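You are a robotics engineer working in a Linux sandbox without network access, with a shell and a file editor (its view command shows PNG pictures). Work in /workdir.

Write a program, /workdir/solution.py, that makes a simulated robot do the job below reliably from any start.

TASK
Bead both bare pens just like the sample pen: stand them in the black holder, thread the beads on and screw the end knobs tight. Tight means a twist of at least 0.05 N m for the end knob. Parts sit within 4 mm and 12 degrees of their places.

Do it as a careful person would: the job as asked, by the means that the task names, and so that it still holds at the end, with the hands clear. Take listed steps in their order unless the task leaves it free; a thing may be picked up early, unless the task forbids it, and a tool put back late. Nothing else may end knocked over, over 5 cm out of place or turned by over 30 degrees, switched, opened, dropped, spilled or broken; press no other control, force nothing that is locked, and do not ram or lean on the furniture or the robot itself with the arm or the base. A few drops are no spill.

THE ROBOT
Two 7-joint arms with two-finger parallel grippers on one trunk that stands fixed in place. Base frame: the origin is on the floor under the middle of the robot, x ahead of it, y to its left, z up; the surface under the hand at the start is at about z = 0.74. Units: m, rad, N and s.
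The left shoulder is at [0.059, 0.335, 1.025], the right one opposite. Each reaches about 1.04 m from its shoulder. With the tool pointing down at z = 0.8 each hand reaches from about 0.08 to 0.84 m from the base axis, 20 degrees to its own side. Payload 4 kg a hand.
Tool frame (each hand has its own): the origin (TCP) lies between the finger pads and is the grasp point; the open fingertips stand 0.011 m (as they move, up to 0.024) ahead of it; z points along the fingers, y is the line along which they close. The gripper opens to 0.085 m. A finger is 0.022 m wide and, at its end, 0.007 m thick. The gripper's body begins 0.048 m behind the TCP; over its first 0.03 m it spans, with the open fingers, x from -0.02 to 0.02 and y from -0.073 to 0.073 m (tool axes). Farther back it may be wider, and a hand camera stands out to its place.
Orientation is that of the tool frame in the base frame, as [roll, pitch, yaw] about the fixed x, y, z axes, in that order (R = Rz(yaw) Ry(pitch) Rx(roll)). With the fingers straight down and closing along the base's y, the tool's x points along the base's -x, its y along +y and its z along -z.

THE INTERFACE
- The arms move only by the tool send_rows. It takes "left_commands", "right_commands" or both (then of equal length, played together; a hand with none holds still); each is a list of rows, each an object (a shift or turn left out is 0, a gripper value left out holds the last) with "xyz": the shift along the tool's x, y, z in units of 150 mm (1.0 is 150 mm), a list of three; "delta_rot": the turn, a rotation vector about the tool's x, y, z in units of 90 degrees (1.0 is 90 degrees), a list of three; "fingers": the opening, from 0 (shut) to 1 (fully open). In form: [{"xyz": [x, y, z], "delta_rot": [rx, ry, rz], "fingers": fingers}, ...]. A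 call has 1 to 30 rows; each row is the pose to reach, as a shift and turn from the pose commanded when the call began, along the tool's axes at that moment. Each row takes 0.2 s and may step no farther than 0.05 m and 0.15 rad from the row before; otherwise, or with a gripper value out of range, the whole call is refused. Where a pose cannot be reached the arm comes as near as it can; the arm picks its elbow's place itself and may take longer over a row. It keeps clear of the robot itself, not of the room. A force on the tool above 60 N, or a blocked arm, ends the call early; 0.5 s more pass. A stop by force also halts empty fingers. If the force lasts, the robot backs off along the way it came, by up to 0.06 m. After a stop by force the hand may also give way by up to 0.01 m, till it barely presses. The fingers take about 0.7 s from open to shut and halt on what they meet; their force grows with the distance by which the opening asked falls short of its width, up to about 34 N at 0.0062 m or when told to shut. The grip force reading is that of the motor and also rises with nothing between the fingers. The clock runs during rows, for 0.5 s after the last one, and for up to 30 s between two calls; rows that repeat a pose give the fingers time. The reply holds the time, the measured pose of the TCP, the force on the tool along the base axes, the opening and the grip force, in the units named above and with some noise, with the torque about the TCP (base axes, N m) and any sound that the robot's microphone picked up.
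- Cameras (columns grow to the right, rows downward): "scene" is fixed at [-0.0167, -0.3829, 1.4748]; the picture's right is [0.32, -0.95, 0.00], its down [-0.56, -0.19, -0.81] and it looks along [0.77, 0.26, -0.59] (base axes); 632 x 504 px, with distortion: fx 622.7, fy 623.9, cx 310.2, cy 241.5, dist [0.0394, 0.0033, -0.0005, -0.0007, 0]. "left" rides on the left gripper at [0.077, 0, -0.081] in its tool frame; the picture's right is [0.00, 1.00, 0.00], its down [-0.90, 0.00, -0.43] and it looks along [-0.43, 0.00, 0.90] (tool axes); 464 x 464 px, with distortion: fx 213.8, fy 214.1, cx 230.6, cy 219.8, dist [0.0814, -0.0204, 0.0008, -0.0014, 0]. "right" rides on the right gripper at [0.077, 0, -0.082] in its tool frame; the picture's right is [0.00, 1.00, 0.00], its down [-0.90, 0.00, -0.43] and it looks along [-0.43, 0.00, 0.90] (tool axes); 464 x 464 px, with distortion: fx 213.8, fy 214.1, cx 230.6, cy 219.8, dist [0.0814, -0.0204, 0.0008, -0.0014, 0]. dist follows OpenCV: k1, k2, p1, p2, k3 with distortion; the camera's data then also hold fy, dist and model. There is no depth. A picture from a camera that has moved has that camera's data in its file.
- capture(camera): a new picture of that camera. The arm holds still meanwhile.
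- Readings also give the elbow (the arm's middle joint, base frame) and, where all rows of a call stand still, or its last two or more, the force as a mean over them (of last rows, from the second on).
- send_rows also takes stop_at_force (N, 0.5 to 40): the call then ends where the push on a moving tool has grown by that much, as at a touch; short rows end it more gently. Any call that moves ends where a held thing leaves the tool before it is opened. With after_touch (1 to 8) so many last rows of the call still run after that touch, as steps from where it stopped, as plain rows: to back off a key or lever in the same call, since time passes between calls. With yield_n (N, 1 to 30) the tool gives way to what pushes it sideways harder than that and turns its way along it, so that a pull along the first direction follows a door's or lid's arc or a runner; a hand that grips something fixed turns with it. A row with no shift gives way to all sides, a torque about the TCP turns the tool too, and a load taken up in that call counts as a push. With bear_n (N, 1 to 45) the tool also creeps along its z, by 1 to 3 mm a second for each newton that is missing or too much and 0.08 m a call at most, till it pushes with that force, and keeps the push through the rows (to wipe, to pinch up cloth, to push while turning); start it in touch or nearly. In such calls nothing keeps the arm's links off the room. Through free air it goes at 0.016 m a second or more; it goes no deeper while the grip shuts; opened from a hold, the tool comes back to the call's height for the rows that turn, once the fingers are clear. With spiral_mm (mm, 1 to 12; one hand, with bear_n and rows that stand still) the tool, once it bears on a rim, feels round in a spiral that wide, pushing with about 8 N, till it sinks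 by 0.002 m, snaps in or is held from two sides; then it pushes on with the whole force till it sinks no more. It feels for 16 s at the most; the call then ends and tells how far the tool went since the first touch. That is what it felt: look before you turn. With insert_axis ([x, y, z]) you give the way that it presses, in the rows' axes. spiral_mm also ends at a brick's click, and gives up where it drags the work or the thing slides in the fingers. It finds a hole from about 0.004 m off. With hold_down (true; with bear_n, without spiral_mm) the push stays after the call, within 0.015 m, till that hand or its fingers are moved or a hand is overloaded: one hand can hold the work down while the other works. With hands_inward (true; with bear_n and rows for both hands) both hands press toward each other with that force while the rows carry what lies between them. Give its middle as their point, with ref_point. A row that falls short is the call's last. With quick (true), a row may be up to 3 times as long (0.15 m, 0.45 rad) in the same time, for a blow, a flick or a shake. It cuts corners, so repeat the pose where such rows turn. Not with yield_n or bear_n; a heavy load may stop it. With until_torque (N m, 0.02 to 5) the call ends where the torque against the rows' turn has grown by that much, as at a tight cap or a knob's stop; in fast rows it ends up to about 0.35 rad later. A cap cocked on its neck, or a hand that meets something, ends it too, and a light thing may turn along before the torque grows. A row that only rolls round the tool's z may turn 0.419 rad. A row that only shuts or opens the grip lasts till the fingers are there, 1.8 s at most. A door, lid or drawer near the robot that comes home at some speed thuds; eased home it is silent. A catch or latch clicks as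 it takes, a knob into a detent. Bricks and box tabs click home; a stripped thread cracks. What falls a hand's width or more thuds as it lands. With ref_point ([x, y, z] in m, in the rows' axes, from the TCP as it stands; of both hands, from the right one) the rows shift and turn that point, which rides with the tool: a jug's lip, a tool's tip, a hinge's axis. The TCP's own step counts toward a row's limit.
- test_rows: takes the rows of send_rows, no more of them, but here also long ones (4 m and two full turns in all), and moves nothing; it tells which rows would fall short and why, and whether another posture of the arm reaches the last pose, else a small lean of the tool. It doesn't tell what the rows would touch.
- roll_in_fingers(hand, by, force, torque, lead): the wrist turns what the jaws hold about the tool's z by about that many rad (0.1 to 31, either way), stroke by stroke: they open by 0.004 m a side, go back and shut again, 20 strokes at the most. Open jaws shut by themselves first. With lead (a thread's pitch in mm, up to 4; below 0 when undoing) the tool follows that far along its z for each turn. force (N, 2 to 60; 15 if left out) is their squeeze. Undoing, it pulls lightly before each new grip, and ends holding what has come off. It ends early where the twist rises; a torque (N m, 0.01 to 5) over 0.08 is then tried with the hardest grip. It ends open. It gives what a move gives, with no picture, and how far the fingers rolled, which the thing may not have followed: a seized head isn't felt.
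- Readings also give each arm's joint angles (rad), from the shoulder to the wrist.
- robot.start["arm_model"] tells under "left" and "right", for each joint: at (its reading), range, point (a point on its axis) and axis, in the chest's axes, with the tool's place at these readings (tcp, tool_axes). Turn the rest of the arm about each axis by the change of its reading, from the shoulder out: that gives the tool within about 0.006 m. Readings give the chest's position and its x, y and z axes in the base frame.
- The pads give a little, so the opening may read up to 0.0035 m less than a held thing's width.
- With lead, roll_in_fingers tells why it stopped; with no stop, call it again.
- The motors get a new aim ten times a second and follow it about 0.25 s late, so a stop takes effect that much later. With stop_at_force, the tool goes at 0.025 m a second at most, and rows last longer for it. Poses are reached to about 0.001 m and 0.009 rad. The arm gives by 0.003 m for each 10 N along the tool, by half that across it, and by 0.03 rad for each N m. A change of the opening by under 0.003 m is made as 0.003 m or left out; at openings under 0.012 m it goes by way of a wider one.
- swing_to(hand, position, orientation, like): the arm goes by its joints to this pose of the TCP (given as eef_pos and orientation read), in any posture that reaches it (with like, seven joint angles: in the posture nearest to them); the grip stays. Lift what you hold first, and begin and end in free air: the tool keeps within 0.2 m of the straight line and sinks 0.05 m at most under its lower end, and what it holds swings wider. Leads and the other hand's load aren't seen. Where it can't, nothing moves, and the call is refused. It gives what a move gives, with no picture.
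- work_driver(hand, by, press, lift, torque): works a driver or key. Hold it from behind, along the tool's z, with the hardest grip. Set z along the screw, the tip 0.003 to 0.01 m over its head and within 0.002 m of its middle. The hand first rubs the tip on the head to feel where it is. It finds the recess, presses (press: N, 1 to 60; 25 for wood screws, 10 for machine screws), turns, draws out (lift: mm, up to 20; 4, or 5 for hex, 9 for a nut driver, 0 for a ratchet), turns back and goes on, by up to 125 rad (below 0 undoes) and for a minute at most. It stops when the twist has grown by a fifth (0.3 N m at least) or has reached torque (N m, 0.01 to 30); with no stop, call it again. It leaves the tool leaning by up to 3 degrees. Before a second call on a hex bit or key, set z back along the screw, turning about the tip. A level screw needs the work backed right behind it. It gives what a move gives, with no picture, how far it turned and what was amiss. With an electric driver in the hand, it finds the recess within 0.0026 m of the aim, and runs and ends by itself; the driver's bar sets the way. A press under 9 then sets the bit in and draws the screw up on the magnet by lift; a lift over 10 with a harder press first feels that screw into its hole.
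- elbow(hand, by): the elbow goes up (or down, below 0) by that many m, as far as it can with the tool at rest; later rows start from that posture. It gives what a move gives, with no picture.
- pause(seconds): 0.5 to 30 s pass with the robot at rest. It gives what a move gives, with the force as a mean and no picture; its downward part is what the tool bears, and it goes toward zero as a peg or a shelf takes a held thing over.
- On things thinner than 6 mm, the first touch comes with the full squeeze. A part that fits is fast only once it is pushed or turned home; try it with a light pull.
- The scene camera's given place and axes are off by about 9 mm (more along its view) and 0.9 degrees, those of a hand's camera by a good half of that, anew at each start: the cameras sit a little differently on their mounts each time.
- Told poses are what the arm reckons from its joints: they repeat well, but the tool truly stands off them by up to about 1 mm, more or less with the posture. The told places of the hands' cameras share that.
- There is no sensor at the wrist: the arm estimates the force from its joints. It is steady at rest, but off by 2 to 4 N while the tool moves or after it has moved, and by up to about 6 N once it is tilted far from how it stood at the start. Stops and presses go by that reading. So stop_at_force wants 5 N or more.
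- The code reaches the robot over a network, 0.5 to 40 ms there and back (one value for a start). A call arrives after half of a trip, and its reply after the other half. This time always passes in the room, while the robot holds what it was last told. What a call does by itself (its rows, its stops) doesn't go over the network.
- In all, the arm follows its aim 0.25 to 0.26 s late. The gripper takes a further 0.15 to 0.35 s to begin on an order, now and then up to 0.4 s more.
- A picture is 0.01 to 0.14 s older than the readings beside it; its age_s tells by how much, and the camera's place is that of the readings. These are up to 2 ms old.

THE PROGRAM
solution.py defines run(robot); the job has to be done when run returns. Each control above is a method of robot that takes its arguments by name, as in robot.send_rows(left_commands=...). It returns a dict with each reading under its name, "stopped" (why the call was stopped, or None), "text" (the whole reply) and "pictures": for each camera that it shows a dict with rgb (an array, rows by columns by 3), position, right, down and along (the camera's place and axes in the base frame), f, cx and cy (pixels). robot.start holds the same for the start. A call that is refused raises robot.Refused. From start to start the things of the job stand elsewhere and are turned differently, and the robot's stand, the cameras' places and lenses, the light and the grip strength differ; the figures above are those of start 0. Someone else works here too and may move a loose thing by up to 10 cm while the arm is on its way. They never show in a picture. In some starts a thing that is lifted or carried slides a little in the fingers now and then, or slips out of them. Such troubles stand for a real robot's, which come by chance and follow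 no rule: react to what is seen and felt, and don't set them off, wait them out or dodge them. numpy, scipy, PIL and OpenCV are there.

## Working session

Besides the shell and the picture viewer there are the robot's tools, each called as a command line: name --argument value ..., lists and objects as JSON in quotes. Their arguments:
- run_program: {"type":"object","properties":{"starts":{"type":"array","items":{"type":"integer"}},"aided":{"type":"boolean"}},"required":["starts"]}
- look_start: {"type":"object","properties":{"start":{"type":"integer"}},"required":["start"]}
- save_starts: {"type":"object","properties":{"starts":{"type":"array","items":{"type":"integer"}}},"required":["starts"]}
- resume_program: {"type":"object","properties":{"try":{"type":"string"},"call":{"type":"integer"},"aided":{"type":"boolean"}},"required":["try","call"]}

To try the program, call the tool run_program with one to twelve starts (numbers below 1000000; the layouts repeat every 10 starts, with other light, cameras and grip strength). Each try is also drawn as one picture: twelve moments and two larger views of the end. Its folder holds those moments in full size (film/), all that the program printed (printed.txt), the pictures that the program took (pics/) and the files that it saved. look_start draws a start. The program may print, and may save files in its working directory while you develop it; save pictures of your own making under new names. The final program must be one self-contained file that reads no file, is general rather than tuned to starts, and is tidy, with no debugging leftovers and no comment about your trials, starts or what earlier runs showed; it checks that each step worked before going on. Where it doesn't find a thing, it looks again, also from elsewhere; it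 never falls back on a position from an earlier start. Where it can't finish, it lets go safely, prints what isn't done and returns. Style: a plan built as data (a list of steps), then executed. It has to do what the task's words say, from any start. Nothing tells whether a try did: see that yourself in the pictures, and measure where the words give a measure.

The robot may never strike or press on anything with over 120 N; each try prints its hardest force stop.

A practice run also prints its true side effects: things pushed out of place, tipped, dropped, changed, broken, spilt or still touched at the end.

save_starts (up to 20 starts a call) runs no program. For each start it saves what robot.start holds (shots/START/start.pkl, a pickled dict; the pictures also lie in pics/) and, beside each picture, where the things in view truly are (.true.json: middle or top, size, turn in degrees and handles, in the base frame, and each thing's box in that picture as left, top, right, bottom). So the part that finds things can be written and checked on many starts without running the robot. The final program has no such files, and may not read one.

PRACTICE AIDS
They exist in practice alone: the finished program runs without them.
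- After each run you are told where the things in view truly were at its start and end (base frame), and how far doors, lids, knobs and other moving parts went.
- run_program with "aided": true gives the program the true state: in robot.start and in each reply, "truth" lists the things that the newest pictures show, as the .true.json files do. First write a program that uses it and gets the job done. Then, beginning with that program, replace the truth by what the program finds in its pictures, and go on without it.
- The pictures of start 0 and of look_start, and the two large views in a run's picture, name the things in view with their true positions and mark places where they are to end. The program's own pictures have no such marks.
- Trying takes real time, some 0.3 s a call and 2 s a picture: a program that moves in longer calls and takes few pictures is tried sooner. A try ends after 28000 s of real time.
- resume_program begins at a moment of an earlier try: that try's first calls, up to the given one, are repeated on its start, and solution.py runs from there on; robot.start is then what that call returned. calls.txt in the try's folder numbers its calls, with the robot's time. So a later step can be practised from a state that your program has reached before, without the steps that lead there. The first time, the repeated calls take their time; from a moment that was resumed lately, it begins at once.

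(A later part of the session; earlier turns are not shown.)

```bash
cd /workdir && sed -n 1,480p src/e_job.py
```

```text
# ---------------------------------------------------------------- the job

WORK_TILT = 39  # At this tilt a hand's camera stands straight over what the fingertips hold.
HOVER, PEN_INSERTION = 0.035, 0.034
BARREL_HOLD, BARREL_APPROACH, HANDS_APART = 0.059, 0.04, 45
LOOSE_KNOB = 5.5 * MM  # How far a knob's middle stands over the rod's end before it is screwed on.
FEWEST_TURNS, MOST_TURNS = 5.5, 11
PARKED = (0.50, 0.40, 1.01)
# Camera places for the left hand (x, y, height over the board, azimuth, tilt); the right mirrors them.
CALIBRATION = [(-0.07, 0.17, 0.29, -130, 0), (-0.06, 0.22, 0.24, -70, 15)]
SURVEY = [(-0.12, 0.33, 0.20, 0, 5), (-0.12, 0.19, 0.20, 0, 5), (-0.12, 0.05, 0.20, 0, 5), (-0.11, 0.14, 0.21, 0, 35),
          (-0.01, 0.04, 0.21, -15, 30), (-0.03, 0.15, 0.23, 25, 15), (0.0, 0.32, 0.20, 0, 25)]
WIDER_SURVEY = [(0.10, 0.06, 0.25, -15, 40), (0.10, 0.22, 0.25, 0, 40), (0.09, 0.38, 0.21, 0, 35),
                (-0.02, 0.44, 0.20, 0, 20), (-0.13, 0.44, 0.20, 0, 5), (-0.10, 0.58, 0.20, 15, 10),
                (0.06, 0.58, 0.20, 15, 30), (0.20, 0.42, 0.20, 0, 50), (0.20, 0.25, 0.24, 0, 55), (0.20, 0.06, 0.24, -15, 55)]
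SPARE_PLACES = [(x, s * y) for s in (1, -1) for x in (-0.0665, -0.0095) for y in (0.1545, 0.2035)] + [(-0.0665, -0.025)]
PEN_PLACES = [(0.085, y) for y in (-0.2, -0.14, 0.03)] + [(x, y) for x in (-0.06, 0.0, 0.06) for y in (-0.4, -0.33, 0.33)]


@dataclass
class Pen:
    """A pen that is to stand in one socket of the holder, and what it carries."""
    standing: bool = False
    tight: bool = False
    turned: float = 0
    stack: list = field(default_factory=list)
    lean: np.ndarray = field(default_factory=lambda: np.zeros(3))


@dataclass(eq=False)
class Grasp:
    arm: Arm
    axes: np.ndarray
    point: np.ndarray
    opening: float

    def at(self, place, axes=None):
        return pose_with(self.point, place, self.axes if axes is None else axes)


def grip_point(tilt, depth):
    """The point between the pads that lies this far over their lowest corner."""
    s, c = np.sin(np.radians(tilt)), np.cos(np.radians(tilt))
    x = -np.clip(tilt / 20, -1, 1) * max(PAD_HALF - depth / (abs(s) + c), 0)
    return np.array([x, 0, fingertip(0.02) - (depth - PAD_HALF * abs(s) - x * s) / c])


def cheapest(options, further_cost):
    """Of (cost, option) pairs, the one whose cost is least once the further cost is added."""
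    best = (np.inf, None)
    for cost, option in sorted(options, key=lambda pair: pair[0]):
        if cost >= best[0]:
            break
        best = min(best, (cost + further_cost(option), option), key=lambda pair: pair[0])
    return best


def is_upright(kind, axis):
    return axis[2] > (0.85 if kind in SPACERS else 0.96)


def degrees_between(a, b):
    return float(np.degrees(np.arccos(np.clip(np.dot(unit(a), unit(b)), -1, 1))))


def azimuth_of(axes):
    return bearing(axes[:, 1]) + 90


class Job:
    def __init__(self, robot):
        self.link = Link(robot)
        self.arms = [Arm(self.link, "left", 1), Arm(self.link, "right", -1)]
        self.board = self.sockets = None
        self.order, self.parts, self.lying_pens = [], [], []
        self.pens = [Pen(), Pen()]
        self.false_alarms, self.bad_grasps, self.misses = [], [], 0
        self.stale = self.holder_drawn = False
        self.holder_lost = self.holder_rough = True

    # ------------------------------------------------------------ what is known of the room

    def floors(self):
        return ([post((0, 0), 9, TABLE_Z), self.board.prism(BOARD, BOARD_Z)]
                + [self.board.prism(plate, PLATE_Z) for plate in DARK_PLATES])

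    def ground(self, point):
        return ground(self.board, self.sockets, point)

    def things(self, without=()):
        """Everything that stands on the floors, as upright prisms."""
        board, sample = self.board, self.board.to_base([*SAMPLE, 0])
        prisms = [board.prism(cradle, CRADLE_Z) for cradle in CRADLES] + [board.prism(SIGN, SIGN_Z)]
        prisms += [post(sample, 0.014, SIGN_Z), post(sample, 0.011, SAMPLE_COLLAR_Z + 0.085)]
        for peg in peg_tops(board):
            prisms += [post(peg, PEG_RADIUS, PEG_Z), post(peg, 2 * MM, PIN_Z)]
        for part in self.parts:
            if not any(part is other for other in without):
                prisms.append(post(part.centre, part.kind.radius, part.centre[2] + part.kind.height / 2))
        for pen in self.lying_pens:
            if not any(pen is other for other in without):
                frame = Frame(pen.tip, bearing(pen.axis))
                prisms += [frame.prism((0, PEN_COLLAR, -PEN_RADIUS, PEN_RADIUS), pen.point(0.045)[2] + PEN_RADIUS),
                           frame.prism((PEN_COLLAR, PEN_LENGTH, -2 * MM, 2 * MM), pen.point(0.115)[2] + 3 * MM)]
        if self.sockets is not None:
            prisms.append(holder_plate(self.sockets))
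            for n, (socket, pen) in enumerate(zip(self.sockets, self.pens)):
                if not any(other == ("socket", n) for other in without if isinstance(other, tuple)):
                    prisms.append(post(socket, SOCKET_RADIUS, socket[2]))
                if pen.standing and not any(pen is other for other in without):
                    prisms += [post(socket, 0.011, self.stack_top(n)[2] + 4 * MM),
                               post(socket, 0.1 if self.holder_lost else 5 * MM, self.rod_tip(n)[2])]
        return prisms

    def on_pen(self, n, distance):
        """The point of a standing pen's axis at this distance from its writing tip."""
        share = (distance - SOCKET_DEPTH / 2) / (PEN_LENGTH - SOCKET_DEPTH / 2)
        return self.sockets[n] + (distance - SOCKET_DEPTH) * UP + share * self.pens[n].lean

    def rod_tip(self, n):
        return self.on_pen(n, PEN_LENGTH)

    def stack_length(self, n):
        return PEN_COLLAR + sum(kind.height for kind in self.pens[n].stack)

    def stack_top(self, n):
        return self.on_pen(n, self.stack_length(n))

    def crowding(self, pose, width, wanted, without=(), floor=TABLE_Z):
        """A cost that grows as the hand has less room than wanted, and is endless where it would touch."""
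        floors = self.floors()
        things = self.things(without) + [prism for prism in floors if prism[-1] > floor + MM]
        pads, body = (placed(cloud, pose) for cloud in hand_points(round(width, 3)))
        room = min(clearance(pads, things), clearance(body, things + floors) - 4 * MM)
        if min(room, clearance(pads, floors)) < 0.6 * MM:
            return np.inf
        return 3 * max(1 - room / wanted, 0) ** 2

    # ------------------------------------------------------------ getting about and looking

    def other(self, arm):
        return self.arms[arm is self.arms[0]]

    def go(self, arm, pose, width=None):
        self.park(self.other(arm))
        arm.travel(pose, self.floors() + self.things(), width)

    def park(self, arm):
        place = np.array(PARKED) * [1, arm.side, 1] + [0, self.board.origin[1], 0]
        if length(arm.pose[0] - place) > 0.02:
            arm.travel((place, attitude(0, 15)), self.floors() + self.things())

    def nearer_arm(self, point):
        return self.arms[int(point[1] < 0)]

    def look_from_one_of(self, arm, options, room):
        """A view from the best of these (cost, pose) options, or None where the hand gets to none."""
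        obstacles = self.floors() + self.things()

        def further_cost(pose):
            cost = arm.strain(pose)
            cost += 0 if cost == np.inf else 2.5 * self.crowding(pose, FULL_OPENING, room)
            return cost if cost == np.inf else cost / 2 + arm.route(pose, obstacles, FULL_OPENING)[0]

        _, pose = cheapest(options, further_cost)
        try:
            if pose is not None:
                self.go(arm, pose, FULL_OPENING)
                return arm.look()
        except OutOfReach:
            return None

    def tour(self, arm, stations):
        views = []
        for x, y, height, azimuth, tilt in stations:
            camera = self.board.to_base([x, y * arm.side, BOARD_Z + height])
            options = [(abs(lean) / 20 + rise / 0.03,
                        pose_with(CAMERA, camera + rise * UP, attitude(azimuth * arm.side, tilt + lean)))
                       for lean in (0, -5, 5, -10, 10, -20, 20) for rise in (0, 0.03, 0.07, 0.11)]
            views.append(self.look_from_one_of(arm, options, 0.025))
        self.park(arm)
        return [view for view in views if view is not None]

    def look_from(self, arm, target, offset):
        """A view of target with the camera at that offset from it, or None where the hand cannot go."""
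        options, now = [], arm.pose[1]
        for azimuth, tilt, farther in itertools.product(range(-120, 121, 15), range(-20, 81, 10), (1, 1.25, 1.6)):
            axes = attitude(azimuth, tilt)
            x, y, z = -offset @ axes
            down, aside = np.degrees(np.arctan2([-x, y], [z, np.hypot(x, z)]))
            if -8 < down < 30 and abs(aside) < 28:
                cost = length(rotvec(now.T @ axes)) / 4 + 4 * (farther - 1) + (abs(aside) + abs(down - 20)) / 80
                options.append((cost, pose_with(CAMERA, target + farther * offset, axes)))
        return self.look_from_one_of(arm, options, 0.015)

    def look_round(self, target, sides, distance, fewest=2, arm=None):
        """Views of target from several sides, each an (azimuth from the arm's side, elevation); by the other hand if need be."""
        arm, views = arm or self.nearer_arm(target), []
        for arm in (arm, self.other(arm)):
            toward_arm = arm.bearing_from(target)
            views += filter(None, (self.look_from(arm, target, distance * slanting(toward_arm + a, e)) for a, e in sides))
            if len(views) >= fewest:
                return views
        raise OutOfReach("there is no room to look from")

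    def look_past_load(self, arm, view, targets, count, without=()):
        """Slanting views of targets by shifting the hand, without turning it; view shows where the hand hides things."""
        position, axes = view.pose
        things, options = self.things(), []
        for azimuth, elevation in itertools.product(range(0, 360, 20), (60, 50, 38)):
            for distance in (0.113, 0.14, 0.18, 0.22, 0.26, 0.3):
                camera = targets[0] + distance * slanting(azimuth, elevation)
                pose = pose_with(CAMERA, camera, axes)
                around = np.vstack([view.ring(target, 0.013, UP, 8)[0] for target in targets]) + position - pose[0]
                if (view.sees(around).all() and clearance(placed(arm.load, pose), things + self.floors()) > 15 * MM
                        and clearance(np.linspace(camera, targets[-1], 20)[:-4], self.things(without)) > 4 * MM):
                    cost = distance / 0.05 + abs(elevation - 50) / 40 + self.crowding(pose, arm.width, 0.015)
                    cost += arm.strain(pose) if cost < np.inf else 0
                    if cost < np.inf:
                        options.append((cost, azimuth, pose))
                        break

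        def spread(chosen):
            normals = heading(np.array([azimuth for _, azimuth, _ in chosen], float))[:, :2]
            least_gap = min((abs(wrapped(a[1] - b[1])) for a, b in itertools.combinations(chosen, 2)), default=180)
            fix = np.linalg.eigvalsh(normals.T @ normals)[0]
            return sum(cost for cost, _, _ in chosen) + 2 / (fix + 0.01) + 30 / (least_gap + 1)

        options = {azimuth: (cost, azimuth, pose) for cost, azimuth, pose in sorted(options, key=lambda option: -option[0])}
        if len(options) < count:
            raise Trouble("there is no room to look from")
        chosen = min(itertools.combinations(options.values(), count), key=spread)
        views = []
        for _, _, pose in sorted(chosen, key=lambda option: (option[1] - azimuth_of(axes)) % 360):
            self.go(arm, pose)
            views.append(arm.look())
        return views

    # ------------------------------------------------------------ taking stock

    def get_bearings(self):
        """Finds the board, calibrates both cameras on it and takes stock."""
        first = [arm.look() for arm in self.arms]
        self.board, fit = find_board(first)
        for x, y in ((0.55, 0.2), (0.65, 0.25)):
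            if fit > 0.45:
                break
            for arm in self.arms:
                arm.travel((np.array([x, y * arm.side, 1.02]), attitude(0, 20)), [post((0, 0), 9, TABLE_Z)], FULL_OPENING)
            first = [arm.look() for arm in self.arms]
            self.board, fit = find_board(first)
        if fit <= 0.45:
            self.board = None
            raise Trouble("the board is not in view")
        for arm in self.arms:
            arm.wall = self.board.origin[1] + WALL_ROOM
        views = [[view] + self.tour(arm, CALIBRATION + SURVEY) for arm, view in zip(self.arms, first)]
        self.board, mounts = calibrate(views, self.board)
        for arm, mount, group in zip(self.arms, mounts, views):
            arm.mount, arm.white = mount, arm.white + white_balance(group, self.board)
            for view in group:
                view.white = arm.white
        self.take_stock(views[0][1:] + views[1][1:])

    def survey(self, wider=False):
        self.take_stock([view for arm in self.arms for view in self.tour(arm, SURVEY + WIDER_SURVEY * wider)])

    def take_stock(self, views):
        sockets = find_sockets(views, self.board)
        if sockets is not None and (self.holder_lost or length(sockets.mean(0) - self.sockets.mean(0)) > 8 * MM):
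            self.note_sockets(sockets)
            self.holder_rough = True
        self.lying_pens = find_lying_pens(views, self.board)
        used = [kind for pen in self.pens for kind in pen.stack]
        wanted = {kind: len(self.pens) - used.count(kind) for kind in (PURPLE, TEAL, GOLD, SILVER, PEARL, KNOB)}
        self.parts = sort_parts(views, self.board, wanted, self.false_alarms, self.sockets, self.lying_pens)
        self.stale = False

    def note_sockets(self, sockets):
        """Takes over newly measured sockets, keeping which is which."""
        if self.sockets is not None and np.dot(sockets[1] - sockets[0], self.sockets[1] - self.sockets[0]) < 0:
            sockets = sockets[::-1].copy()
        overhang = self.board.to_local(sockets.mean(0))
        if inside(overhang, BOARD) or not inside(overhang, BOARD, 0.075):
            sockets[:, 2] = (BOARD_Z if inside(overhang, BOARD) else TABLE_Z) + SOCKET_HEIGHT
        self.sockets, self.holder_lost = sockets, False

    def read_sample(self):
        collar = self.board.to_base([*SAMPLE, SAMPLE_COLLAR_Z])
        self.order = read_order(self.look_round(collar + 0.032 * UP, [(-20, 35), (15, 35)], 0.16, arm=self.arms[1]), collar)
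        print("The sample reads, from the collar up:", ", ".join(kind.name for kind in self.order))

    def examine_holder(self):
        if self.holder_lost:
            self.survey(wider=True)
        if self.holder_lost:
            raise Trouble("the holder is not in view")
        middle = self.sockets.mean(0)
        views = self.look_round(middle, [(-60, 60), (0, 65), (60, 60)], 0.19)
        sockets = find_sockets(views, self.board)
        if sockets is None:
            self.lose_holder()
        self.note_sockets(sockets)
        self.holder_rough = False

    def lose_holder(self):
        self.stale = self.holder_lost = self.holder_rough = True
        raise Trouble("the holder is no longer where it was")

    # ------------------------------------------------------------ the holder and the pens

    def overhang(self):
        """How the holder should shift so that neither socket stands beyond the board's edge."""
        local = self.board.to_local(self.sockets)
        if not inside(local.mean(0), BOARD, 0.03):
            return np.zeros(3)
        low, high = np.array(BOARD[0::2]) + 8 * MM, np.array(BOARD[1::2]) - 8 * MM
        shift = np.maximum(low - local[:, :2].min(0), 0) + np.minimum(high - local[:, :2].max(0), 0)
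        return turn("z", self.board.yaw) @ np.r_[shift, 0]

    def steady_holder(self):
        """A holder that hangs over the board's edge would rock: it is drawn a little way onto the board."""
        self.examine_holder()
        shift = self.overhang()
        if length(shift) < 6 * MM or self.holder_drawn:
            return
        shift *= min(1, 0.038 / length(shift))
        n = int(np.argmax(self.sockets @ shift))
        along = unit(self.sockets[1 - n] - self.sockets[n])
        levelling = rotation(np.cross(along, unit(along * [1, 1, 0])))
        place = self.sockets[n] - 0.012 * UP
        goal = at_height(place + shift, BOARD_Z + SOCKET_HEIGHT - 0.012)
        options = [(abs(wrapped(azimuth - bearing(along))) / 60, Grasp(arm, attitude(azimuth, 45), np.array([0, 0, 0.012]), 0.04))
                   for arm in self.arms for azimuth in range(-90, 91, 10)]
        _, grasp = cheapest(options, lambda g: sum(
            g.arm.strain(g.at(p)) + self.crowding(g.at(p), g.opening, 8 * MM, [("socket", n)]) for p in (place, goal)))
        if grasp is None:
            raise Trouble("the holder cannot be grasped")
        arm = grasp.arm
        self.approach(grasp, place)
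        self.close_in(grasp, place, 2 * SOCKET_RADIUS)
        self.holder_drawn = True
        high = max(place[2], goal[2]) + 2 * MM
        axes = levelling @ grasp.axes
        arm.move(grasp.at(at_height(place, high), axes), 3 * MM, grasp.point)
        arm.feel(grasp.at(at_height(goal, high), axes), force=15)
        arm.feel(grasp.at(at_height(placed(grasp.point, arm.pose), goal[2]), axes), 2 * MM)
        self.let_go(arm, grasp.opening)
        self.sockets = self.sockets + shift
        self.examine_holder()

    def approach(self, grasp, place, height=HOVER):
        try:
            self.go(grasp.arm, raised(grasp.at(place), height), grasp.opening)
        except Trouble:
            self.bad_grasps.append((place, grasp))
            raise

    def close_in(self, grasp, place, size):
        """Sinks from the hover onto a thing of this size and shuts the fingers on it."""
        arm, pose = grasp.arm, grasp.at(place)
        self.bad_grasps.append((place, grasp))
        arm.move(raised(pose, 0.02))
        arm.settle(raised(pose, 0.02), grasp.point, 0.5 * MM)
        if arm.feel(pose) and arm.pose[0][2] > pose[0][2] + 1.5 * MM:
            self.stale = True
            raise Trouble("a finger met something on its way down")
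        arm.settle(pose, grasp.point, 0.7 * MM)
        if not size - 3.5 * MM < arm.grip(0) < size + 1.5 * MM:
            self.stale = True
            width = arm.width
            arm.grip(grasp.opening)
            raise Trouble(f"the fingers shut to {width / MM:.1f} mm on what should be {size / MM:.1f} mm")
        self.bad_grasps.pop()

    def let_go(self, arm, opening, rise=HOVER):
        arm.release(opening)
        arm.move(raised(arm.pose, rise), 0.015)

    def check_hold(self, arm, size):
        if arm.width < size - 3.5 * MM:
            self.stale, arm.put_back = True, None
            raise Trouble("the thing has slipped out of the fingers")

    def wariness(self, place, grasp):
        """A cost for a grasp that is like one that has failed there."""
        return sum(2 * (other.arm is grasp.arm) * np.exp(-(length(rotvec(other.axes.T @ grasp.axes)) / 0.4) ** 2)
                   for spot, other in self.bad_grasps if length(spot - place) < 0.01)

    def level_pen(self, pen):
        """A measured pen that lies on its cradles or flat on a floor gets the exact height of those."""
        middle = pen.point(0.045)
        z = min((CRADLE_Z - 2 * MM, self.ground(middle) + PEN_RADIUS), key=lambda z: abs(middle[2] - z))
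        if abs(middle[2] - z) > (8 if z > PIN_Z else 4.5) * MM or abs(pen.axis[2]) > 0.1:
            return pen
        axis = unit(pen.axis * [1, 1, 0])
        return PenPose(at_height(middle, z) - 0.045 * axis, axis)

    def pen_grasps(self, pen, distances, skews):
        """(cost, grasp, distance from the tip, tilt that stands it up) for a lying pen; crowding is not counted.

        Fingers that stand askew to the pen swing it into line as they shut.
        """
        pitch = np.degrees(np.arcsin(pen.axis[2]))
        for arm, way, tilt, distance, depth, skew in itertools.product(
                self.arms, (1, -1), range(-40, 61, 10), distances, (0.014, 0.005), skews):
            place = pen.point(distance)
            point = grip_point(tilt, min(depth, place[2] - self.ground(place) - 1.5 * MM))
            opening = (0.026 if depth > 0.01 else 0.019) + abs(skew) * 0.55 * MM
            grasp = Grasp(arm, attitude(bearing(way * pen.axis) + skew, tilt), point, opening)
            cost = abs(distance - 0.053) / 0.02 + (0.014 - depth) / 0.004 + abs(skew) / 20 + self.wariness(place, grasp)
            yield cost + arm.strain(grasp.at(place), raised(grasp.at(place), 0.05)), grasp, distance, tilt + way * (90 - pitch)

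    def plan_pen(self, pen, n):
        """A grasp for a lying pen, how far from its tip, and the tool's axes that stand it in socket n.

        The axes are None where the pen can only be taken in a way that does not serve for that.
        """
        @lru_cache(None)
        def upright(arm, tilt, distance, point):
            above, within = (self.sockets[n] + (distance - depth) * UP for depth in (0, PEN_INSERTION))
            return cheapest([(arm.strain(pose_with(point, above, axes)), axes)
                             for axes in (attitude(azimuth, tilt) for azimuth in range(-180, 180, 15))],
                            lambda axes: self.crowding(pose_with(point, within, axes), 0.028, 0.012, [("socket", n), pen]))

        def ending(grasp, distance, standing):
            return (0, None) if standing is None else upright(grasp.arm, standing, distance, tuple(grasp.point))

        def further_cost(option):
            grasp, place = option[0], pen.point(option[1])
            cost = self.crowding(grasp.at(place), grasp.opening, 4 * MM, [pen], self.ground(place))
            return cost if cost == np.inf else cost + ending(*option)[0]

        direct = ((cost + abs(np.degrees(np.arcsin(grasp.axes[2, 0])) + 30) / 60, (grasp, distance, standing))
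                  for cost, grasp, distance, standing in self.pen_grasps(pen, (0.053, 0.06, 0.068), [0]) if -50 <= standing <= 95)
        makeshift = ((cost, (grasp, distance, None))
                     for cost, grasp, distance, _ in self.pen_grasps(pen, (0.025, 0.04, 0.053, 0.066), (0, -22, 22, -44, 44)))
        option = cheapest(direct, further_cost)[1] or cheapest(makeshift, further_cost)[1]
        if option is None:
            self.stale = True
            raise Trouble("the pen cannot be grasped where it lies")
        return option[0], option[1], ending(*option)[1]

    def pick_pen(self, n):
        """Takes the lowest lying pen; gives its grasp, how it lies in the tool's axes, and the axes that stand it up."""
        if not self.lying_pens:
            self.survey(wider=True)
        if not self.lying_pens:
            raise Trouble("no bare pen is in view")
        self.lying_pens = sorted(map(self.level_pen, self.lying_pens), key=lambda pen: round(pen.point(0.045)[2], 3))
        pen = self.lying_pens[0]
        grasp, distance, axes = self.plan_pen(pen, n)
        arm = grasp.arm
        self.approach(grasp, pen.point(distance), 0.045)
        seen, fit = refit_lying_pen([arm.look()], pen, in_height=False)
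        aside = (seen.point(distance) - pen.point(distance)) @ grasp.axes[:, 1]
        note("pen hover", arm.name, fit, (seen.point(distance) - pen.point(distance)) / MM, degrees_between(seen.axis, pen.axis), distance, axes is None)
        if fit < 0.6 or degrees_between(seen.axis, pen.axis) > 5 or length(seen.tip - pen.tip) > 12 * MM:
            self.stale = True
            raise Trouble("the pen is no longer where it was")
        pen.tip = pen.tip + aside * grasp.axes[:, 1]
        self.close_in(grasp, pen.point(distance), 2 * PEN_RADIUS)
        self.lying_pens.pop(0)
        self.stale, picked = True, arm.pose
        axis = unit(pen.axis @ picked[1] * [1, 0, 1])
        held = PenPose((pen.point(distance) - picked[0]) @ picked[1] - distance * axis, axis)
        arm.load = held.point(np.linspace(0, PEN_LENGTH, 16))
        arm.put_back = lambda: self.lay_pen(grasp, held)
        arm.move(raised(picked, 0.03), 0.01)
        if axes is None:
            raise Trouble("the pen has to be laid down and taken afresh")
        return grasp, held, axes

    def lay_pen(self, grasp, held):
        """Lays a pen on a free, flat place, which also levels it where it hangs askew in the fingers."""
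        options, things = [], self.things()
        for spot, yaw in itertools.product(PEN_PLACES, range(0, 360, 30)):
            place = self.board.to_base([*spot, 0])
            floor = self.ground(place)
```

```bash
cd /workdir && sed -n 481,990p src/e_job.py
```

```text
            pose = pose_with(held.point(0.045), place + (floor + PEN_RADIUS) * UP, turn("z", yaw) @ grasp.axes)
            pose = raised(pose, max(floor + MM - placed(hand_points(grasp.opening)[0], pose)[:, 2].min(), 0))
            points = placed(held.point(np.linspace(-0.01, PEN_LENGTH + 0.04, 21)), pose) * [1, 1, 0] + floor * UP
            room = clearance(points, things + [prism for prism in self.floors() if prism[-1] > floor + MM])
            if room > 0.015 and all(self.ground(point) == floor for point in points[:14]):
                options.append((0.02 / min(room, 0.04) + max(-grasp.arm.side * place[1], 0) / 0.1, (pose, floor)))
        _, option = cheapest(options, lambda o: grasp.arm.strain(o[0], raised(o[0], 0.14))
                             + self.crowding(o[0], grasp.opening, 8 * MM, floor=o[1]))
        if option is None:
            raise Trouble("there is no free place for the pen")
        note("lay pen", option[0][0], azimuth_of(option[0][1]))
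        self.set_down(grasp.arm, option[0], 2 * PEN_RADIUS)

    def sight_socket(self, arm, n):
        """Sees the empty socket n past the held pen and corrects the holder's place."""
        views = self.look_past_load(arm, arm.look(), [self.sockets[n]], 1, [("socket", n)])
        mouth, fit = climb(lambda c: socket_fit(views, c), self.sockets[n], 6 * MM, MM)
        note("socket", fit, (mouth - self.sockets[n]) / MM)
        if fit < 0.1:
            self.lose_holder()
        self.sockets[n] = mouth

    def pen_in_hand(self, grasp, held):
        """How the pen is now seen to lie in the tool's axes; one that is not found there may hang out any way."""
        arm = grasp.arm
        self.check_hold(arm, 2 * PEN_RADIUS)
        view = arm.look()
        position, axes = view.pose
        seen, fit = refit_held_pen(view, PenPose(placed(held.tip, view.pose), axes @ held.axis))
        note("pen held", fit, ((seen.tip - position) @ axes - held.tip) / MM, degrees_between(seen.axis @ axes, held.axis))
        if fit < 1.45:
            arm.load = np.vstack([reach * slanting(0.0, angle) for reach in (0.05, 0.09, 0.13) for angle in range(-20, 201, 10)])
            raise Trouble("the pen has shifted in the fingers")
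        held = PenPose((seen.tip - position) @ axes, unit(seen.axis @ axes * [1, 0, 1]))
        arm.load = held.point(np.linspace(0, PEN_LENGTH, 16))
        return held

    def stand_pen(self, n):
        grasp, held, axes = self.pick_pen(n)
        arm, azimuth = grasp.arm, azimuth_of(axes)

        def upright_over(height, aside=0):
            tilt = np.degrees(np.arctan2(held.axis[0], -held.axis[2]))
            return pose_with(held.tip, self.sockets[n] + height * UP + aside, attitude(azimuth, tilt))

        self.go(arm, upright_over(0.03))
        held = self.pen_in_hand(grasp, held)
        self.sight_socket(arm, n)
        self.go(arm, upright_over(0.025))
        for aside in [np.zeros(3)] + [3 * MM * heading(azimuth + a) for a in (180.0, 0.0, 90.0, 270.0)]:
            held = self.pen_in_hand(grasp, held)
            if self.crowding(upright_over(-PEN_INSERTION), grasp.opening, MM, [("socket", n)]) == np.inf:
                raise Trouble("the pen has turned in the fingers")
            arm.move(upright_over(0.01, aside), 0.01, held.tip, rest=1)
            self.pens[n].standing = True
            arm.feel(upright_over(-PEN_INSERTION, aside), force=12)
            depth = self.sockets[n][2] - placed(held.tip, arm.pose)[2]
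            note("pen in", depth, arm.reading("ft_force"))
            if depth > PEN_CONE + 3 * MM:
                arm.release(2 * PEN_RADIUS + 3 * MM)
                self.let_go(arm, grasp.opening, 0.12)
                self.stale = False
                return
            arm.move(upright_over(0.02, aside), 0.01)
            self.pens[n].standing = False
        raise Trouble("the pen does not go into its socket")

    def plan_approach(self, arm, n, ends):
        """The cost of coming down pen n, with the tool's axes and the end of the way.

        The ends are distances from the pen's tip, of which the first is liked best.
        """
        def pose_at(axes, distance):
            return pose_with(grip_point(WORK_TILT, 7 * MM), self.on_pen(n, distance), axes)

        attitudes = [attitude(azimuth, WORK_TILT) for azimuth in range(-120, 121, 10)]
        options = [(rank + arm.strain(pose_at(axes, end), pose_at(axes, PEN_LENGTH + 0.03)), (axes, end))
                   for rank, end in enumerate(ends) for axes in attitudes]
        return cheapest(options, lambda option: self.crowding(pose_at(*option), 0.026, 0.02, [self.pens[n]]))

    def look_at_pen(self, n, point, count):
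        """Slanting views of a point on pen n, by the hand that is nearest to it."""
        approaches = {arm: self.plan_approach(arm, n, [PEN_LENGTH]) for arm in self.arms}
        arm = min(self.arms, key=lambda arm: length(arm.pose[0] - point) + approaches[arm][0] / 50)
        if approaches[arm][1] is None:
            raise Trouble("the holder is out of reach")
        axes = arm.pose[1]
        if abs(degrees_between(axes[:, 2], -UP) - WORK_TILT) > 2 or length(arm.pose[0] - self.rod_tip(n)) > 0.1:
            axes = approaches[arm][1][0]
        self.go(arm, pose_with(grip_point(WORK_TILT, 7 * MM), self.rod_tip(n) + 0.04 * UP, axes))
        return self.look_past_load(arm, arm.look(), [point], count, [self.pens[n]])

    def pen_stands(self, n):
        def rod_shows():
            return self.measure_rod(n, self.look_at_pen(n, self.on_pen(n, 0.135), 2))

        if self.pens[n].standing and not rod_shows():
            self.survey()
            self.examine_holder()
            self.pens[n].standing = rod_shows()
        return self.pens[n].standing

    # ------------------------------------------------------------ loose parts

    def find(self, kind):
        for wider in (None, False, True):
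            if wider is not None:
                self.survey(wider)
            found = [part for part in self.parts if part.kind is kind]
            if found:
                return max(found, key=lambda part: part.score)
        self.false_alarms, self.stale = [], True
        raise Trouble(f"no {kind.name} is in view")

    def grasps(self, part, attitudes):
        """(cost, grasp) for a part, for both arms and these (azimuth, tilt) pairs; crowding is not counted."""
        room_below = part.centre[2] - part.floor - 1.2 * MM
        for arm, (azimuth, tilt) in itertools.product(self.arms, attitudes):
            axes, depth = attitude(azimuth, tilt), min(7 * MM, room_below)
            pose = pose_with(grip_point(tilt, depth), part.centre, axes)
            strain = arm.strain(pose, raised(pose, HOVER)) + max(-arm.side * part.centre[1] - 0.1, 0) / 0.05
            for (less, slack, cost) in ((0, 8, 0), (0, 5, 0.5), (2, 8, 1.0), (2, 5, 1.5)) if strain < np.inf else ():
                grasp = Grasp(arm, axes, grip_point(tilt, depth - less * MM), part.width(axes) + slack * MM)
                yield strain + cost + self.wariness(part.centre, grasp), grasp

    def grasp_crowding(self, part, grasp):
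        return self.crowding(grasp.at(part.centre), grasp.opening, 4 * MM, [part], part.floor)

    def plan_threading(self, arm, n, kind):
        """A part is brought down to its seat or, where the hand has no room for that, let go higher up the rod."""
        seat, highest = self.stack_length(n) + kind.height / 2 + 4 * MM, PEN_LENGTH - 4 * MM
        return self.plan_approach(arm, n, np.linspace(seat, highest, 3) if seat < highest else [seat])

    def lift(self, part, grasp):
        size = part.width(grasp.axes)
        self.close_in(grasp, part.centre, size)
        self.parts = [other for other in self.parts if other is not part]
        self.stale, self.misses = True, 0
        arm, picked = grasp.arm, grasp.arm.pose
        arm.load = (part.centre - arm.pose[0]) @ arm.pose[1] + part.kind.radius * directions(45)
        arm.put_back = lambda: self.set_down(arm, picked, size)
        arm.move(raised(picked, 0.03), 0.015)
        self.check_hold(arm, 2 * part.kind.radius)

    def hover_over(self, part, grasp):
        """Brings the open fingers over a part and sees it from there."""
        self.approach(grasp, part.centre)
        view = grasp.arm.look()
        centre, _ = climb(lambda c: outline_fit(view, part.kind, c), part.centre, 4.5 * MM, 0.75 * MM)
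        note("hover", part.kind.name, _, (centre - part.centre) / MM)
        if not is_there(view, self.board, part.kind, centre):
            self.give_up(part)
        part.centre = centre
        return view

    def give_up(self, part):
        self.false_alarms.append((part.kind, part.centre))
        self.stale, self.misses = True, self.misses + 1
        raise Trouble(f"the {part.kind.name} is no longer where it was")

    def examine(self, part):
        """Looks at a part from above and all round to see which way its hole runs; without room for that it is moved."""
        try:
            views = self.look_round(part.centre, [(0, 88), (0, 48), (90, 48), (180, 55), (-90, 48)], 0.125, fewest=3)
        except OutOfReach:
            return self.rehandle(part)
        radius = max(part.kind.radius, KNOB.radius)
        centre, fit = peak_in_space(lambda c: roundness(views, c, radius), part.centre, 3 * MM, [part.centre[2]])
        note("examine", fit, (centre - part.centre) / MM)
        if fit < 0.125:
            self.give_up(part)
        part.centre = centre
        part.axis = part_axis(views, part)
        note("examined", part.kind.name, part.axis)

    def plan_rehandling(self, part, azimuths):
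        """A grasp, the tilt at which to set the part down, how far it then drops, and its axis in the tool; or None."""
        tilts = np.arange(-45, 66, 5)
        ups = np.array([attitude(0, tilt)[2] for tilt in tilts])
        lowest = -np.min(hand_points(0.018)[0] @ ups.T, 0)
        options = []
        for cost, grasp in self.grasps(part, itertools.product(azimuths, range(-45, 66, 10))):
            held = (UP if part.axis is None else part.axis) @ grasp.axes
            off = np.degrees(np.arccos(np.clip(ups @ held if part.kind is KNOB else np.abs(ups @ held), -1, 1)))
            drops = np.maximum(lowest + ups @ grasp.point - part.kind.height / 2 + MM, 0)
            costs = cost + np.minimum(off / 5, 6 + off / 15) + drops / 0.005
            if part.kind not in SPACERS or abs(held[1]) < 0.5:
                options += [(costs[i], (grasp, tilts[i], drops[i], held)) for i in np.argsort(costs)[:3]]
        crowding = lru_cache(None)(lambda grasp: self.grasp_crowding(part, grasp))

        def further_cost(option):
            cost = crowding(option[0])
            return cost if cost == np.inf else cost + self.spare_place(part, *option)[0]

        return cheapest(options, further_cost)[1]

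    def rehandle(self, part):
        """Sets a part down on a spare place, upright or as near to that as one move allows."""
        lying = part.axis is not None and abs(part.axis[2]) < 0.9
        along_hole = [bearing(part.axis) + a + b for a in (0, 180) for b in (0, -12, 12)] if lying else []
        option = self.plan_rehandling(part, along_hole) or self.plan_rehandling(part, range(0, 360, 12))
        if option is None:
            self.stale = True
            raise Trouble(f"the {part.kind.name} cannot be grasped where it lies")
        grasp = option[0]
        note("rehandle", grasp.arm.name, azimuth_of(grasp.axes), np.degrees(np.arcsin(grasp.axes[2, 0])), option[1:])
        self.hover_over(part, grasp)
        self.lift(part, grasp)
        self.set_aside(part, *option)

    def spare_place(self, part, grasp, tilt, drop, held):
        options, things = [], self.things([part])
        for spot in SPARE_PLACES:
            place = self.board.to_base([*spot, PLATE_Z + part.kind.height / 2])
            if clearance(at_height(place, PLATE_Z)[None], things) < 0.022 or grasp.arm.side * place[1] < -0.12:
                continue
            toward_arm = grasp.arm.bearing_from(place)
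            for azimuth in range(-180, 180, 30):
                axes = attitude(azimuth, tilt)
                top = axes @ held
                facing = length(top[:2]) * abs(wrapped(bearing(top) - toward_arm)) / 60
                cost = facing + abs(wrapped(azimuth - toward_arm - 180)) / 200
                options.append((cost, (place, grasp.at(place + drop * UP, axes))))
        return cheapest(options, lambda o: grasp.arm.strain(o[1], raised(o[1], HOVER))
                        + self.crowding(o[1], grasp.opening, 8 * MM, [part], PLATE_Z))

    def set_down(self, arm, pose, size):
        self.go(arm, raised(pose, 0.022 + max(TABLE_Z - placed(arm.load, pose)[:, 2].min(), 0)))
        self.check_hold(arm, size)
        arm.feel(pose, 4 * MM)
        arm.release(size + 4 * MM)
        self.let_go(arm, size + 8 * MM)

    def set_aside(self, part, grasp, tilt, drop, held):
        _, option = self.spare_place(part, grasp, tilt, drop, held)
        if option is None:
            raise Trouble(f"there is no free place for the {part.kind.name}")
        self.set_down(grasp.arm, option[1], part.width(grasp.axes))
        self.parts.append(Part(part.kind, option[0], part.score + 1))
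        self.stale = False

    def fetch(self, kind, n):
        """Takes an upright part of this kind into a hand; gives its grasp, the axes for threading it and where to let go."""
        for _ in range(10):
            part = self.find(kind)
            if kind is KNOB and part.axis is None:
                self.examine(part)
                continue
            if part.axis is not None and not is_upright(kind, part.axis):
                self.rehandle(part)
                continue
            threading = {arm: self.plan_threading(arm, n, kind) for arm in self.arms}
            if min(cost for cost, _ in threading.values()) == np.inf:
                raise Trouble("the holder is out of reach")
            options = [(cost + threading[grasp.arm][0], grasp)
                       for cost, grasp in self.grasps(part, [(azimuth, WORK_TILT) for azimuth in range(-180, 180, 8)])]
            cost, grasp = cheapest(options, lambda g: self.grasp_crowding(part, g))
            if grasp is None:
                self.rehandle(part)
                continue
            note("grasp", kind.name, grasp.arm.name, round(azimuth_of(grasp.axes)), round(cost, 2), grasp.opening)
            view = self.hover_over(part, grasp)
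            if kind is not KNOB and part.axis is None:
                axis, fit = hole_axis([view], kind, [part.centre], lowest=40)
                note("hole", axis, fit)
                if fit < 0.15 or not is_upright(kind, axis):
                    self.examine(part)
                    continue
            self.lift(part, grasp)
            return (grasp, *threading[grasp.arm][1])
        raise Trouble(f"the {kind.name} does not stay upright")

    # ------------------------------------------------------------ threading

    def measure_rod(self, n, views):
        """Measures how pen n leans; tells whether its rod shows at all."""
        free = PEN_LENGTH - self.stack_length(n)
        upright = self.sockets[n] + (PEN_LENGTH - SOCKET_DEPTH) * UP
        tip, fit = climb(lambda tips: rod_fit(views, tips, self.sockets[n], free), upright, 7 * MM, 0.5 * MM)
        note("rod", n, free, round(fit, 2), (tip - upright) / MM)
        self.pens[n].lean = tip - upright
        return fit > (0.2 if barrel_shows(views, self.sockets[n]) else 0.42)

    def bring_over_rod(self, n, kind, grasp, axes, offset):
        """Measures the held part and the rod with one camera and brings the one just over the other.

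        The offset is ahead and to the left, in mm. Gives the part's middle in tool axes and the
        pose in which part and rod meet.
        """
        arm = grasp.arm
        self.go(arm, grasp.at(self.rod_tip(n) + 0.035 * UP, axes))
        self.check_hold(arm, 2 * kind.radius)
        views = self.look_past_load(arm, arm.look(), [self.rod_tip(n), self.rod_tip(n) - 0.02 * UP], 3, [self.pens[n]])
        if not self.measure_rod(n, views):
            self.lose_holder()
        mouth = self.rod_tip(n) + kind.height / 2 * UP
        self.go(arm, grasp.at(mouth + 0.022 * UP, axes))
        self.check_hold(arm, 2 * kind.radius)
        views.append(arm.look())
        shifts = (np.median([finger_midline(view) for view in views]) * axes[:, 1]
                  + np.arange(-50, 51)[:, None] * 0.1 * MM * heading(azimuth_of(axes)))
        fits = np.mean([upright_fit(view, kind, placed(grasp.point, view.pose) + shifts) for view in views], 0)
        note("held", round(float(fits.max()), 2), turn("z", -azimuth_of(axes)) @ shifts[np.argmax(fits)] / MM)
        held = grasp.point + shifts[np.argmax(fits)] @ axes
        entry = pose_with(held, mouth + turn("z", azimuth_of(axes)) @ np.r_[offset, 0] * MM, axes)
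        arm.move(raised(entry, 5 * MM), 0.01)
        arm.settle(raised(entry, 5 * MM), held)
        self.check_hold(arm, 2 * kind.radius)
        return held, entry

    def thread(self, n, place):
        kind, pen = self.order[place], self.pens[n]
        grasp, axes, end = self.fetch(kind, n)
        arm = grasp.arm
        for offset in ((0, 0), (0, 0), (1.3, 0), (-1.3, 0)):
            held, entry = self.bring_over_rod(n, kind, grasp, axes, offset)
            seat = pose_with(held, self.on_pen(n, end), axes)
            pen.stack.append(kind)
            touched = arm.feel(raised(entry, -8 * MM), 2.5 * MM, 6)
            note("entry", touched, (placed(held, arm.pose) - self.rod_tip(n)) / MM, arm.reading("ft_force"))
            if not touched:
                arm.put_back = None
                if seat[0][2] < arm.pose[0][2] - 2 * MM:
                    arm.feel(seat)
                note("seat", (placed(held, arm.pose) - self.stack_top(n)) / MM, arm.reading("ft_force"))
                self.let_go(arm, 2 * kind.radius + 8 * MM, entry[0][2] + 0.03 - arm.pose[0][2])
                self.stale = False
                return
            arm.move(raised(entry, 0.02), 0.01)
            pen.stack.pop()
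        raise Trouble(f"the {kind.name} does not go onto the rod")

    def carries(self, n, count):
        """Whether pen n is seen to carry this many parts."""
        stack = self.pens[n].stack
        if len(stack) == count:
            kind = stack[-1]
            centre = self.rod_tip(n) + LOOSE_KNOB * UP if kind is KNOB else self.stack_top(n) - kind.height / 2 * UP
            if not any(sits_on_pen(self.look_at_pen(n, centre, views), kind, centre) for views in (2, 3)):
                stack.pop()
                self.stale = True
                if not self.measure_rod(n, self.look_at_pen(n, self.rod_tip(n), 3)):
                    stack.append(kind)
                    self.lose_holder()
        return len(stack) >= count

    # ------------------------------------------------------------ the end knobs

    def put_on_knob(self, n):
        """The knob's foot is first felt on the rod's end; where it then sinks lower, the rod is in its hole."""
        grasp, axes, _ = self.fetch(KNOB, n)
        arm, heights = grasp.arm, []
        for offset in ((0, 4.2), (0, 0), (0, 0), (1.3, 0), (-1.3, 0)):
            held, entry = self.bring_over_rod(n, KNOB, grasp, axes, offset)
            arm.feel(raised(entry, -7 * MM), MM, 6)
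            heights.append((placed(held, arm.pose) - self.rod_tip(n))[2])
            note("knob", offset, (placed(held, arm.pose) - self.rod_tip(n)) / MM, arm.reading("ft_force"))
            if 1.6 * MM < max(heights) - heights[-1] and heights[-1] > 2.5 * MM:
                self.pens[n].stack.append(KNOB)
                self.pens[n].turned = 0
                self.let_go(arm, 2 * KNOB.radius + 8 * MM)
                self.stale = False
                return
            arm.move(raised(entry, 0.01), 0.01)
        raise Trouble("the end knob does not go onto the rod")

    def plan_screwing(self, n):
        """A grasp that holds pen n by its barrel, and the azimuths between which the other hand turns its knob."""
        barrel, knob, pen = self.on_pen(n, BARREL_HOLD), self.rod_tip(n) + 3 * MM * UP, self.pens[n]
        azimuths, options = np.arange(-120, 121, 5), []
        for holder in self.arms:
            turner = self.other(holder)
            poses = [pose_with(grip_point(WORK_TILT, 6.5 * MM), knob, attitude(azimuth, WORK_TILT)) for azimuth in azimuths]
            costs = np.array([turner.strain(pose, raised(pose, HOVER)) for pose in poses])
            costs += [cost if cost == np.inf else self.crowding(pose, 0.026, 0.015, [pen]) for cost, pose in zip(costs, poses)]
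            for azimuth in azimuths[::2]:
                grasp = Grasp(holder, attitude(azimuth, 72), np.array([0, 0, 0.014]), 0.032)
                apart = np.where(holder.side * (azimuths - azimuth) >= HANDS_APART, costs, np.inf)
                cost, stroke = min((apart[i:i + steps + 1].max() + 36 / steps, (azimuths[i + steps], azimuths[i]))
                                   for steps in range(6, 19) for i in range(len(azimuths) - steps))
                options.append((cost + holder.strain(grasp.at(barrel)), (grasp, stroke)))

        def further_cost(option):
            grasp = option[0]
            back = barrel - BARREL_APPROACH * heading(azimuth_of(grasp.axes))
            crowding = max(self.crowding(grasp.at(p), grasp.opening, 8 * MM, [pen, ("socket", n)]) for p in (barrel, back))
            return grasp.arm.strain(grasp.at(back)) / 4 + crowding

        _, option = cheapest(options, further_cost)
        if option is None:
            raise Trouble("there is no room for both hands at the pen")
        return option

    def screw_tight(self, n):
        """One hand holds the barrel while the other turns the knob, till the whole pen is forced round."""
        if KNOB not in self.pens[n].stack:
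            self.put_on_knob(n)
        hold, stroke = self.plan_screwing(n)
        holder, turner = hold.arm, self.other(hold.arm)
        note("screw", holder.name, azimuth_of(hold.axes), stroke)
        barrel, ahead = self.on_pen(n, BARREL_HOLD), heading(azimuth_of(hold.axes))
        back = hold.at(barrel - BARREL_APPROACH * ahead)
        self.park(holder)
        self.go(holder, back, hold.opening)
        view, points = holder.look(), np.linspace(-0.015, 0.012, 10)[:, None] * UP
        shifts = np.arange(-6, 6.1, 0.25)[:, None] * MM * hold.axes[:, 1]
        fits = shaft_edges(view, barrel + shifts[:, None] + points, UP, PEN_RADIUS).mean(1)
        note("barrel", fits.max(), shifts[np.argmax(fits)] / MM)
        if fits.max() < 0.15:
            self.lose_holder()
        try:
            if holder.feel(hold.at(barrel + shifts[np.argmax(fits)])):
                raise Trouble("a finger met something on its way to the barrel")
            holder.grip(0)
            self.check_hold(holder, 2 * PEN_RADIUS)
            self.turn_knob(n, turner, stroke)
        finally:
            if length(turner.pose[0] - self.rod_tip(n)) < 0.05:
                self.let_go(turner, 0.026, 0.06)
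            self.park(turner)
            holder.release(hold.opening)
            holder.move(back, 0.015)
            self.park(holder)

    def turn_knob(self, n, arm, stroke):
        point, knob = grip_point(WORK_TILT, 6.5 * MM), self.rod_tip(n) + 3 * MM * UP
        pen, holder, (first, last) = self.pens[n], self.other(arm), stroke
        hand = [post(p, 0.01, p[2] + 0.01) for p in placed(hand_points(0.012)[1][::5], holder.pose)]
        middle = attitude((first + last) / 2, WORK_TILT)
        arm.travel(pose_with(point, knob + 0.025 * UP, middle), self.floors() + self.things() + hand, 0.025)
        view = arm.look()
        centre, _ = climb(lambda c: upright_fit(view, KNOB, c), self.rod_tip(n) + LOOSE_KNOB * UP, 4.5 * MM, 0.75 * MM)
        note("knob on pen", _, (centre - knob) / MM)
        knob = at_height(centre, knob[2])
        arm.feel(pose_with(point, knob, middle))

        def arc(start, end, step):
            azimuths = np.linspace(start, end, int(abs(end - start) / step) + 2)[1:]
            return [pose_with(point, knob, attitude(azimuth, WORK_TILT)) for azimuth in azimuths]

        rhinestones = [self.on_pen(n, PEN_COLLAR + sum(k.height for k in self.order[:i]) + kind.height / 2)
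                       for i, kind in enumerate(self.order) if kind in (PURPLE, TEAL)]
        before, at, forced = None, (first + last) / 2, 0
        for count in range(int(MOST_TURNS * 360 / (first - last))):
            start = first - 7 * (count % 2)
            way_back = arc(at, start, 7)
            arm.send([arm.pose] + way_back + way_back[-1:] * 2, [0.025] * (len(way_back) + 2) + [0.0])
            if arm.width < 2 * KNOB.radius - 3.5 * MM:
                pen.stack.pop()
                self.stale = True
                raise Trouble("the knob is not between the fingers")
            arm.send(arc(start, last, 7))
            at, view = last, holder.look()
            pen.turned += (start - last) / 360
            likeness = np.mean([pattern_likeness(before or view, view, bead) for bead in rhinestones])
            note("stroke", float(pen.turned), float(likeness), arm.width, holder.width)
            before, forced = view, forced + 1 if likeness < 0.72 and pen.turned > FEWEST_TURNS else 0
            if forced == 2:
                pen.tight = True
                return
        raise Trouble("the knob does not tighten")

    def is_tight(self, n):
        return self.pens[n].tight

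    def inspect(self):
        """A last look at both pens, after which the hands go clear."""
        for n in range(len(self.pens)):
            collar = self.on_pen(n, PEN_COLLAR)
            aside = bearing(self.sockets[1 - n] - collar) - self.nearer_arm(collar).bearing_from(collar)
            sides = sorted(range(-75, 76, 25), key=lambda a: abs(a) / 90 - abs(np.sin(np.radians(a - aside))))[:2]
            views = self.look_round(collar + 0.04 * UP, [(a, 35) for a in sides], 0.16)
            if read_order(views, collar) != self.order:
                raise Trouble(f"pen {n + 1} does not look like the sample")
        for arm in self.arms:
            self.park(arm)

    # ------------------------------------------------------------ after a trouble

    def clear_hands(self):
        """Puts back whatever is held and takes both hands away."""
        for arm in self.arms:
            if arm.put_back is None or arm.width < 5 * MM:
                arm.release(max(arm.width, 0.026))
            if arm.pose[0][2] < 0.95:
                arm.move(raised(arm.pose, 0.03), 0.01)
            if arm.put_back is not None:
                arm.put_back()
        for arm in self.arms if self.board is not None else ():
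            self.park(arm)

    def abandon(self):
        """Clears the hands; what cannot be put back is lowered till it touches and let go there."""
        try:
            self.clear_hands()
        except Trouble:
            for arm in self.arms:
                if arm.put_back is not None:
                    arm.feel((at_height(arm.pose[0], TABLE_Z), arm.pose[1]))
                    self.let_go(arm, 0.03, 0.1)

    def recover(self):
        self.clear_hands()
        if self.stale:
            self.survey(wider=self.misses > 1)
        if self.holder_rough and self.order:
            self.examine_holder()
```

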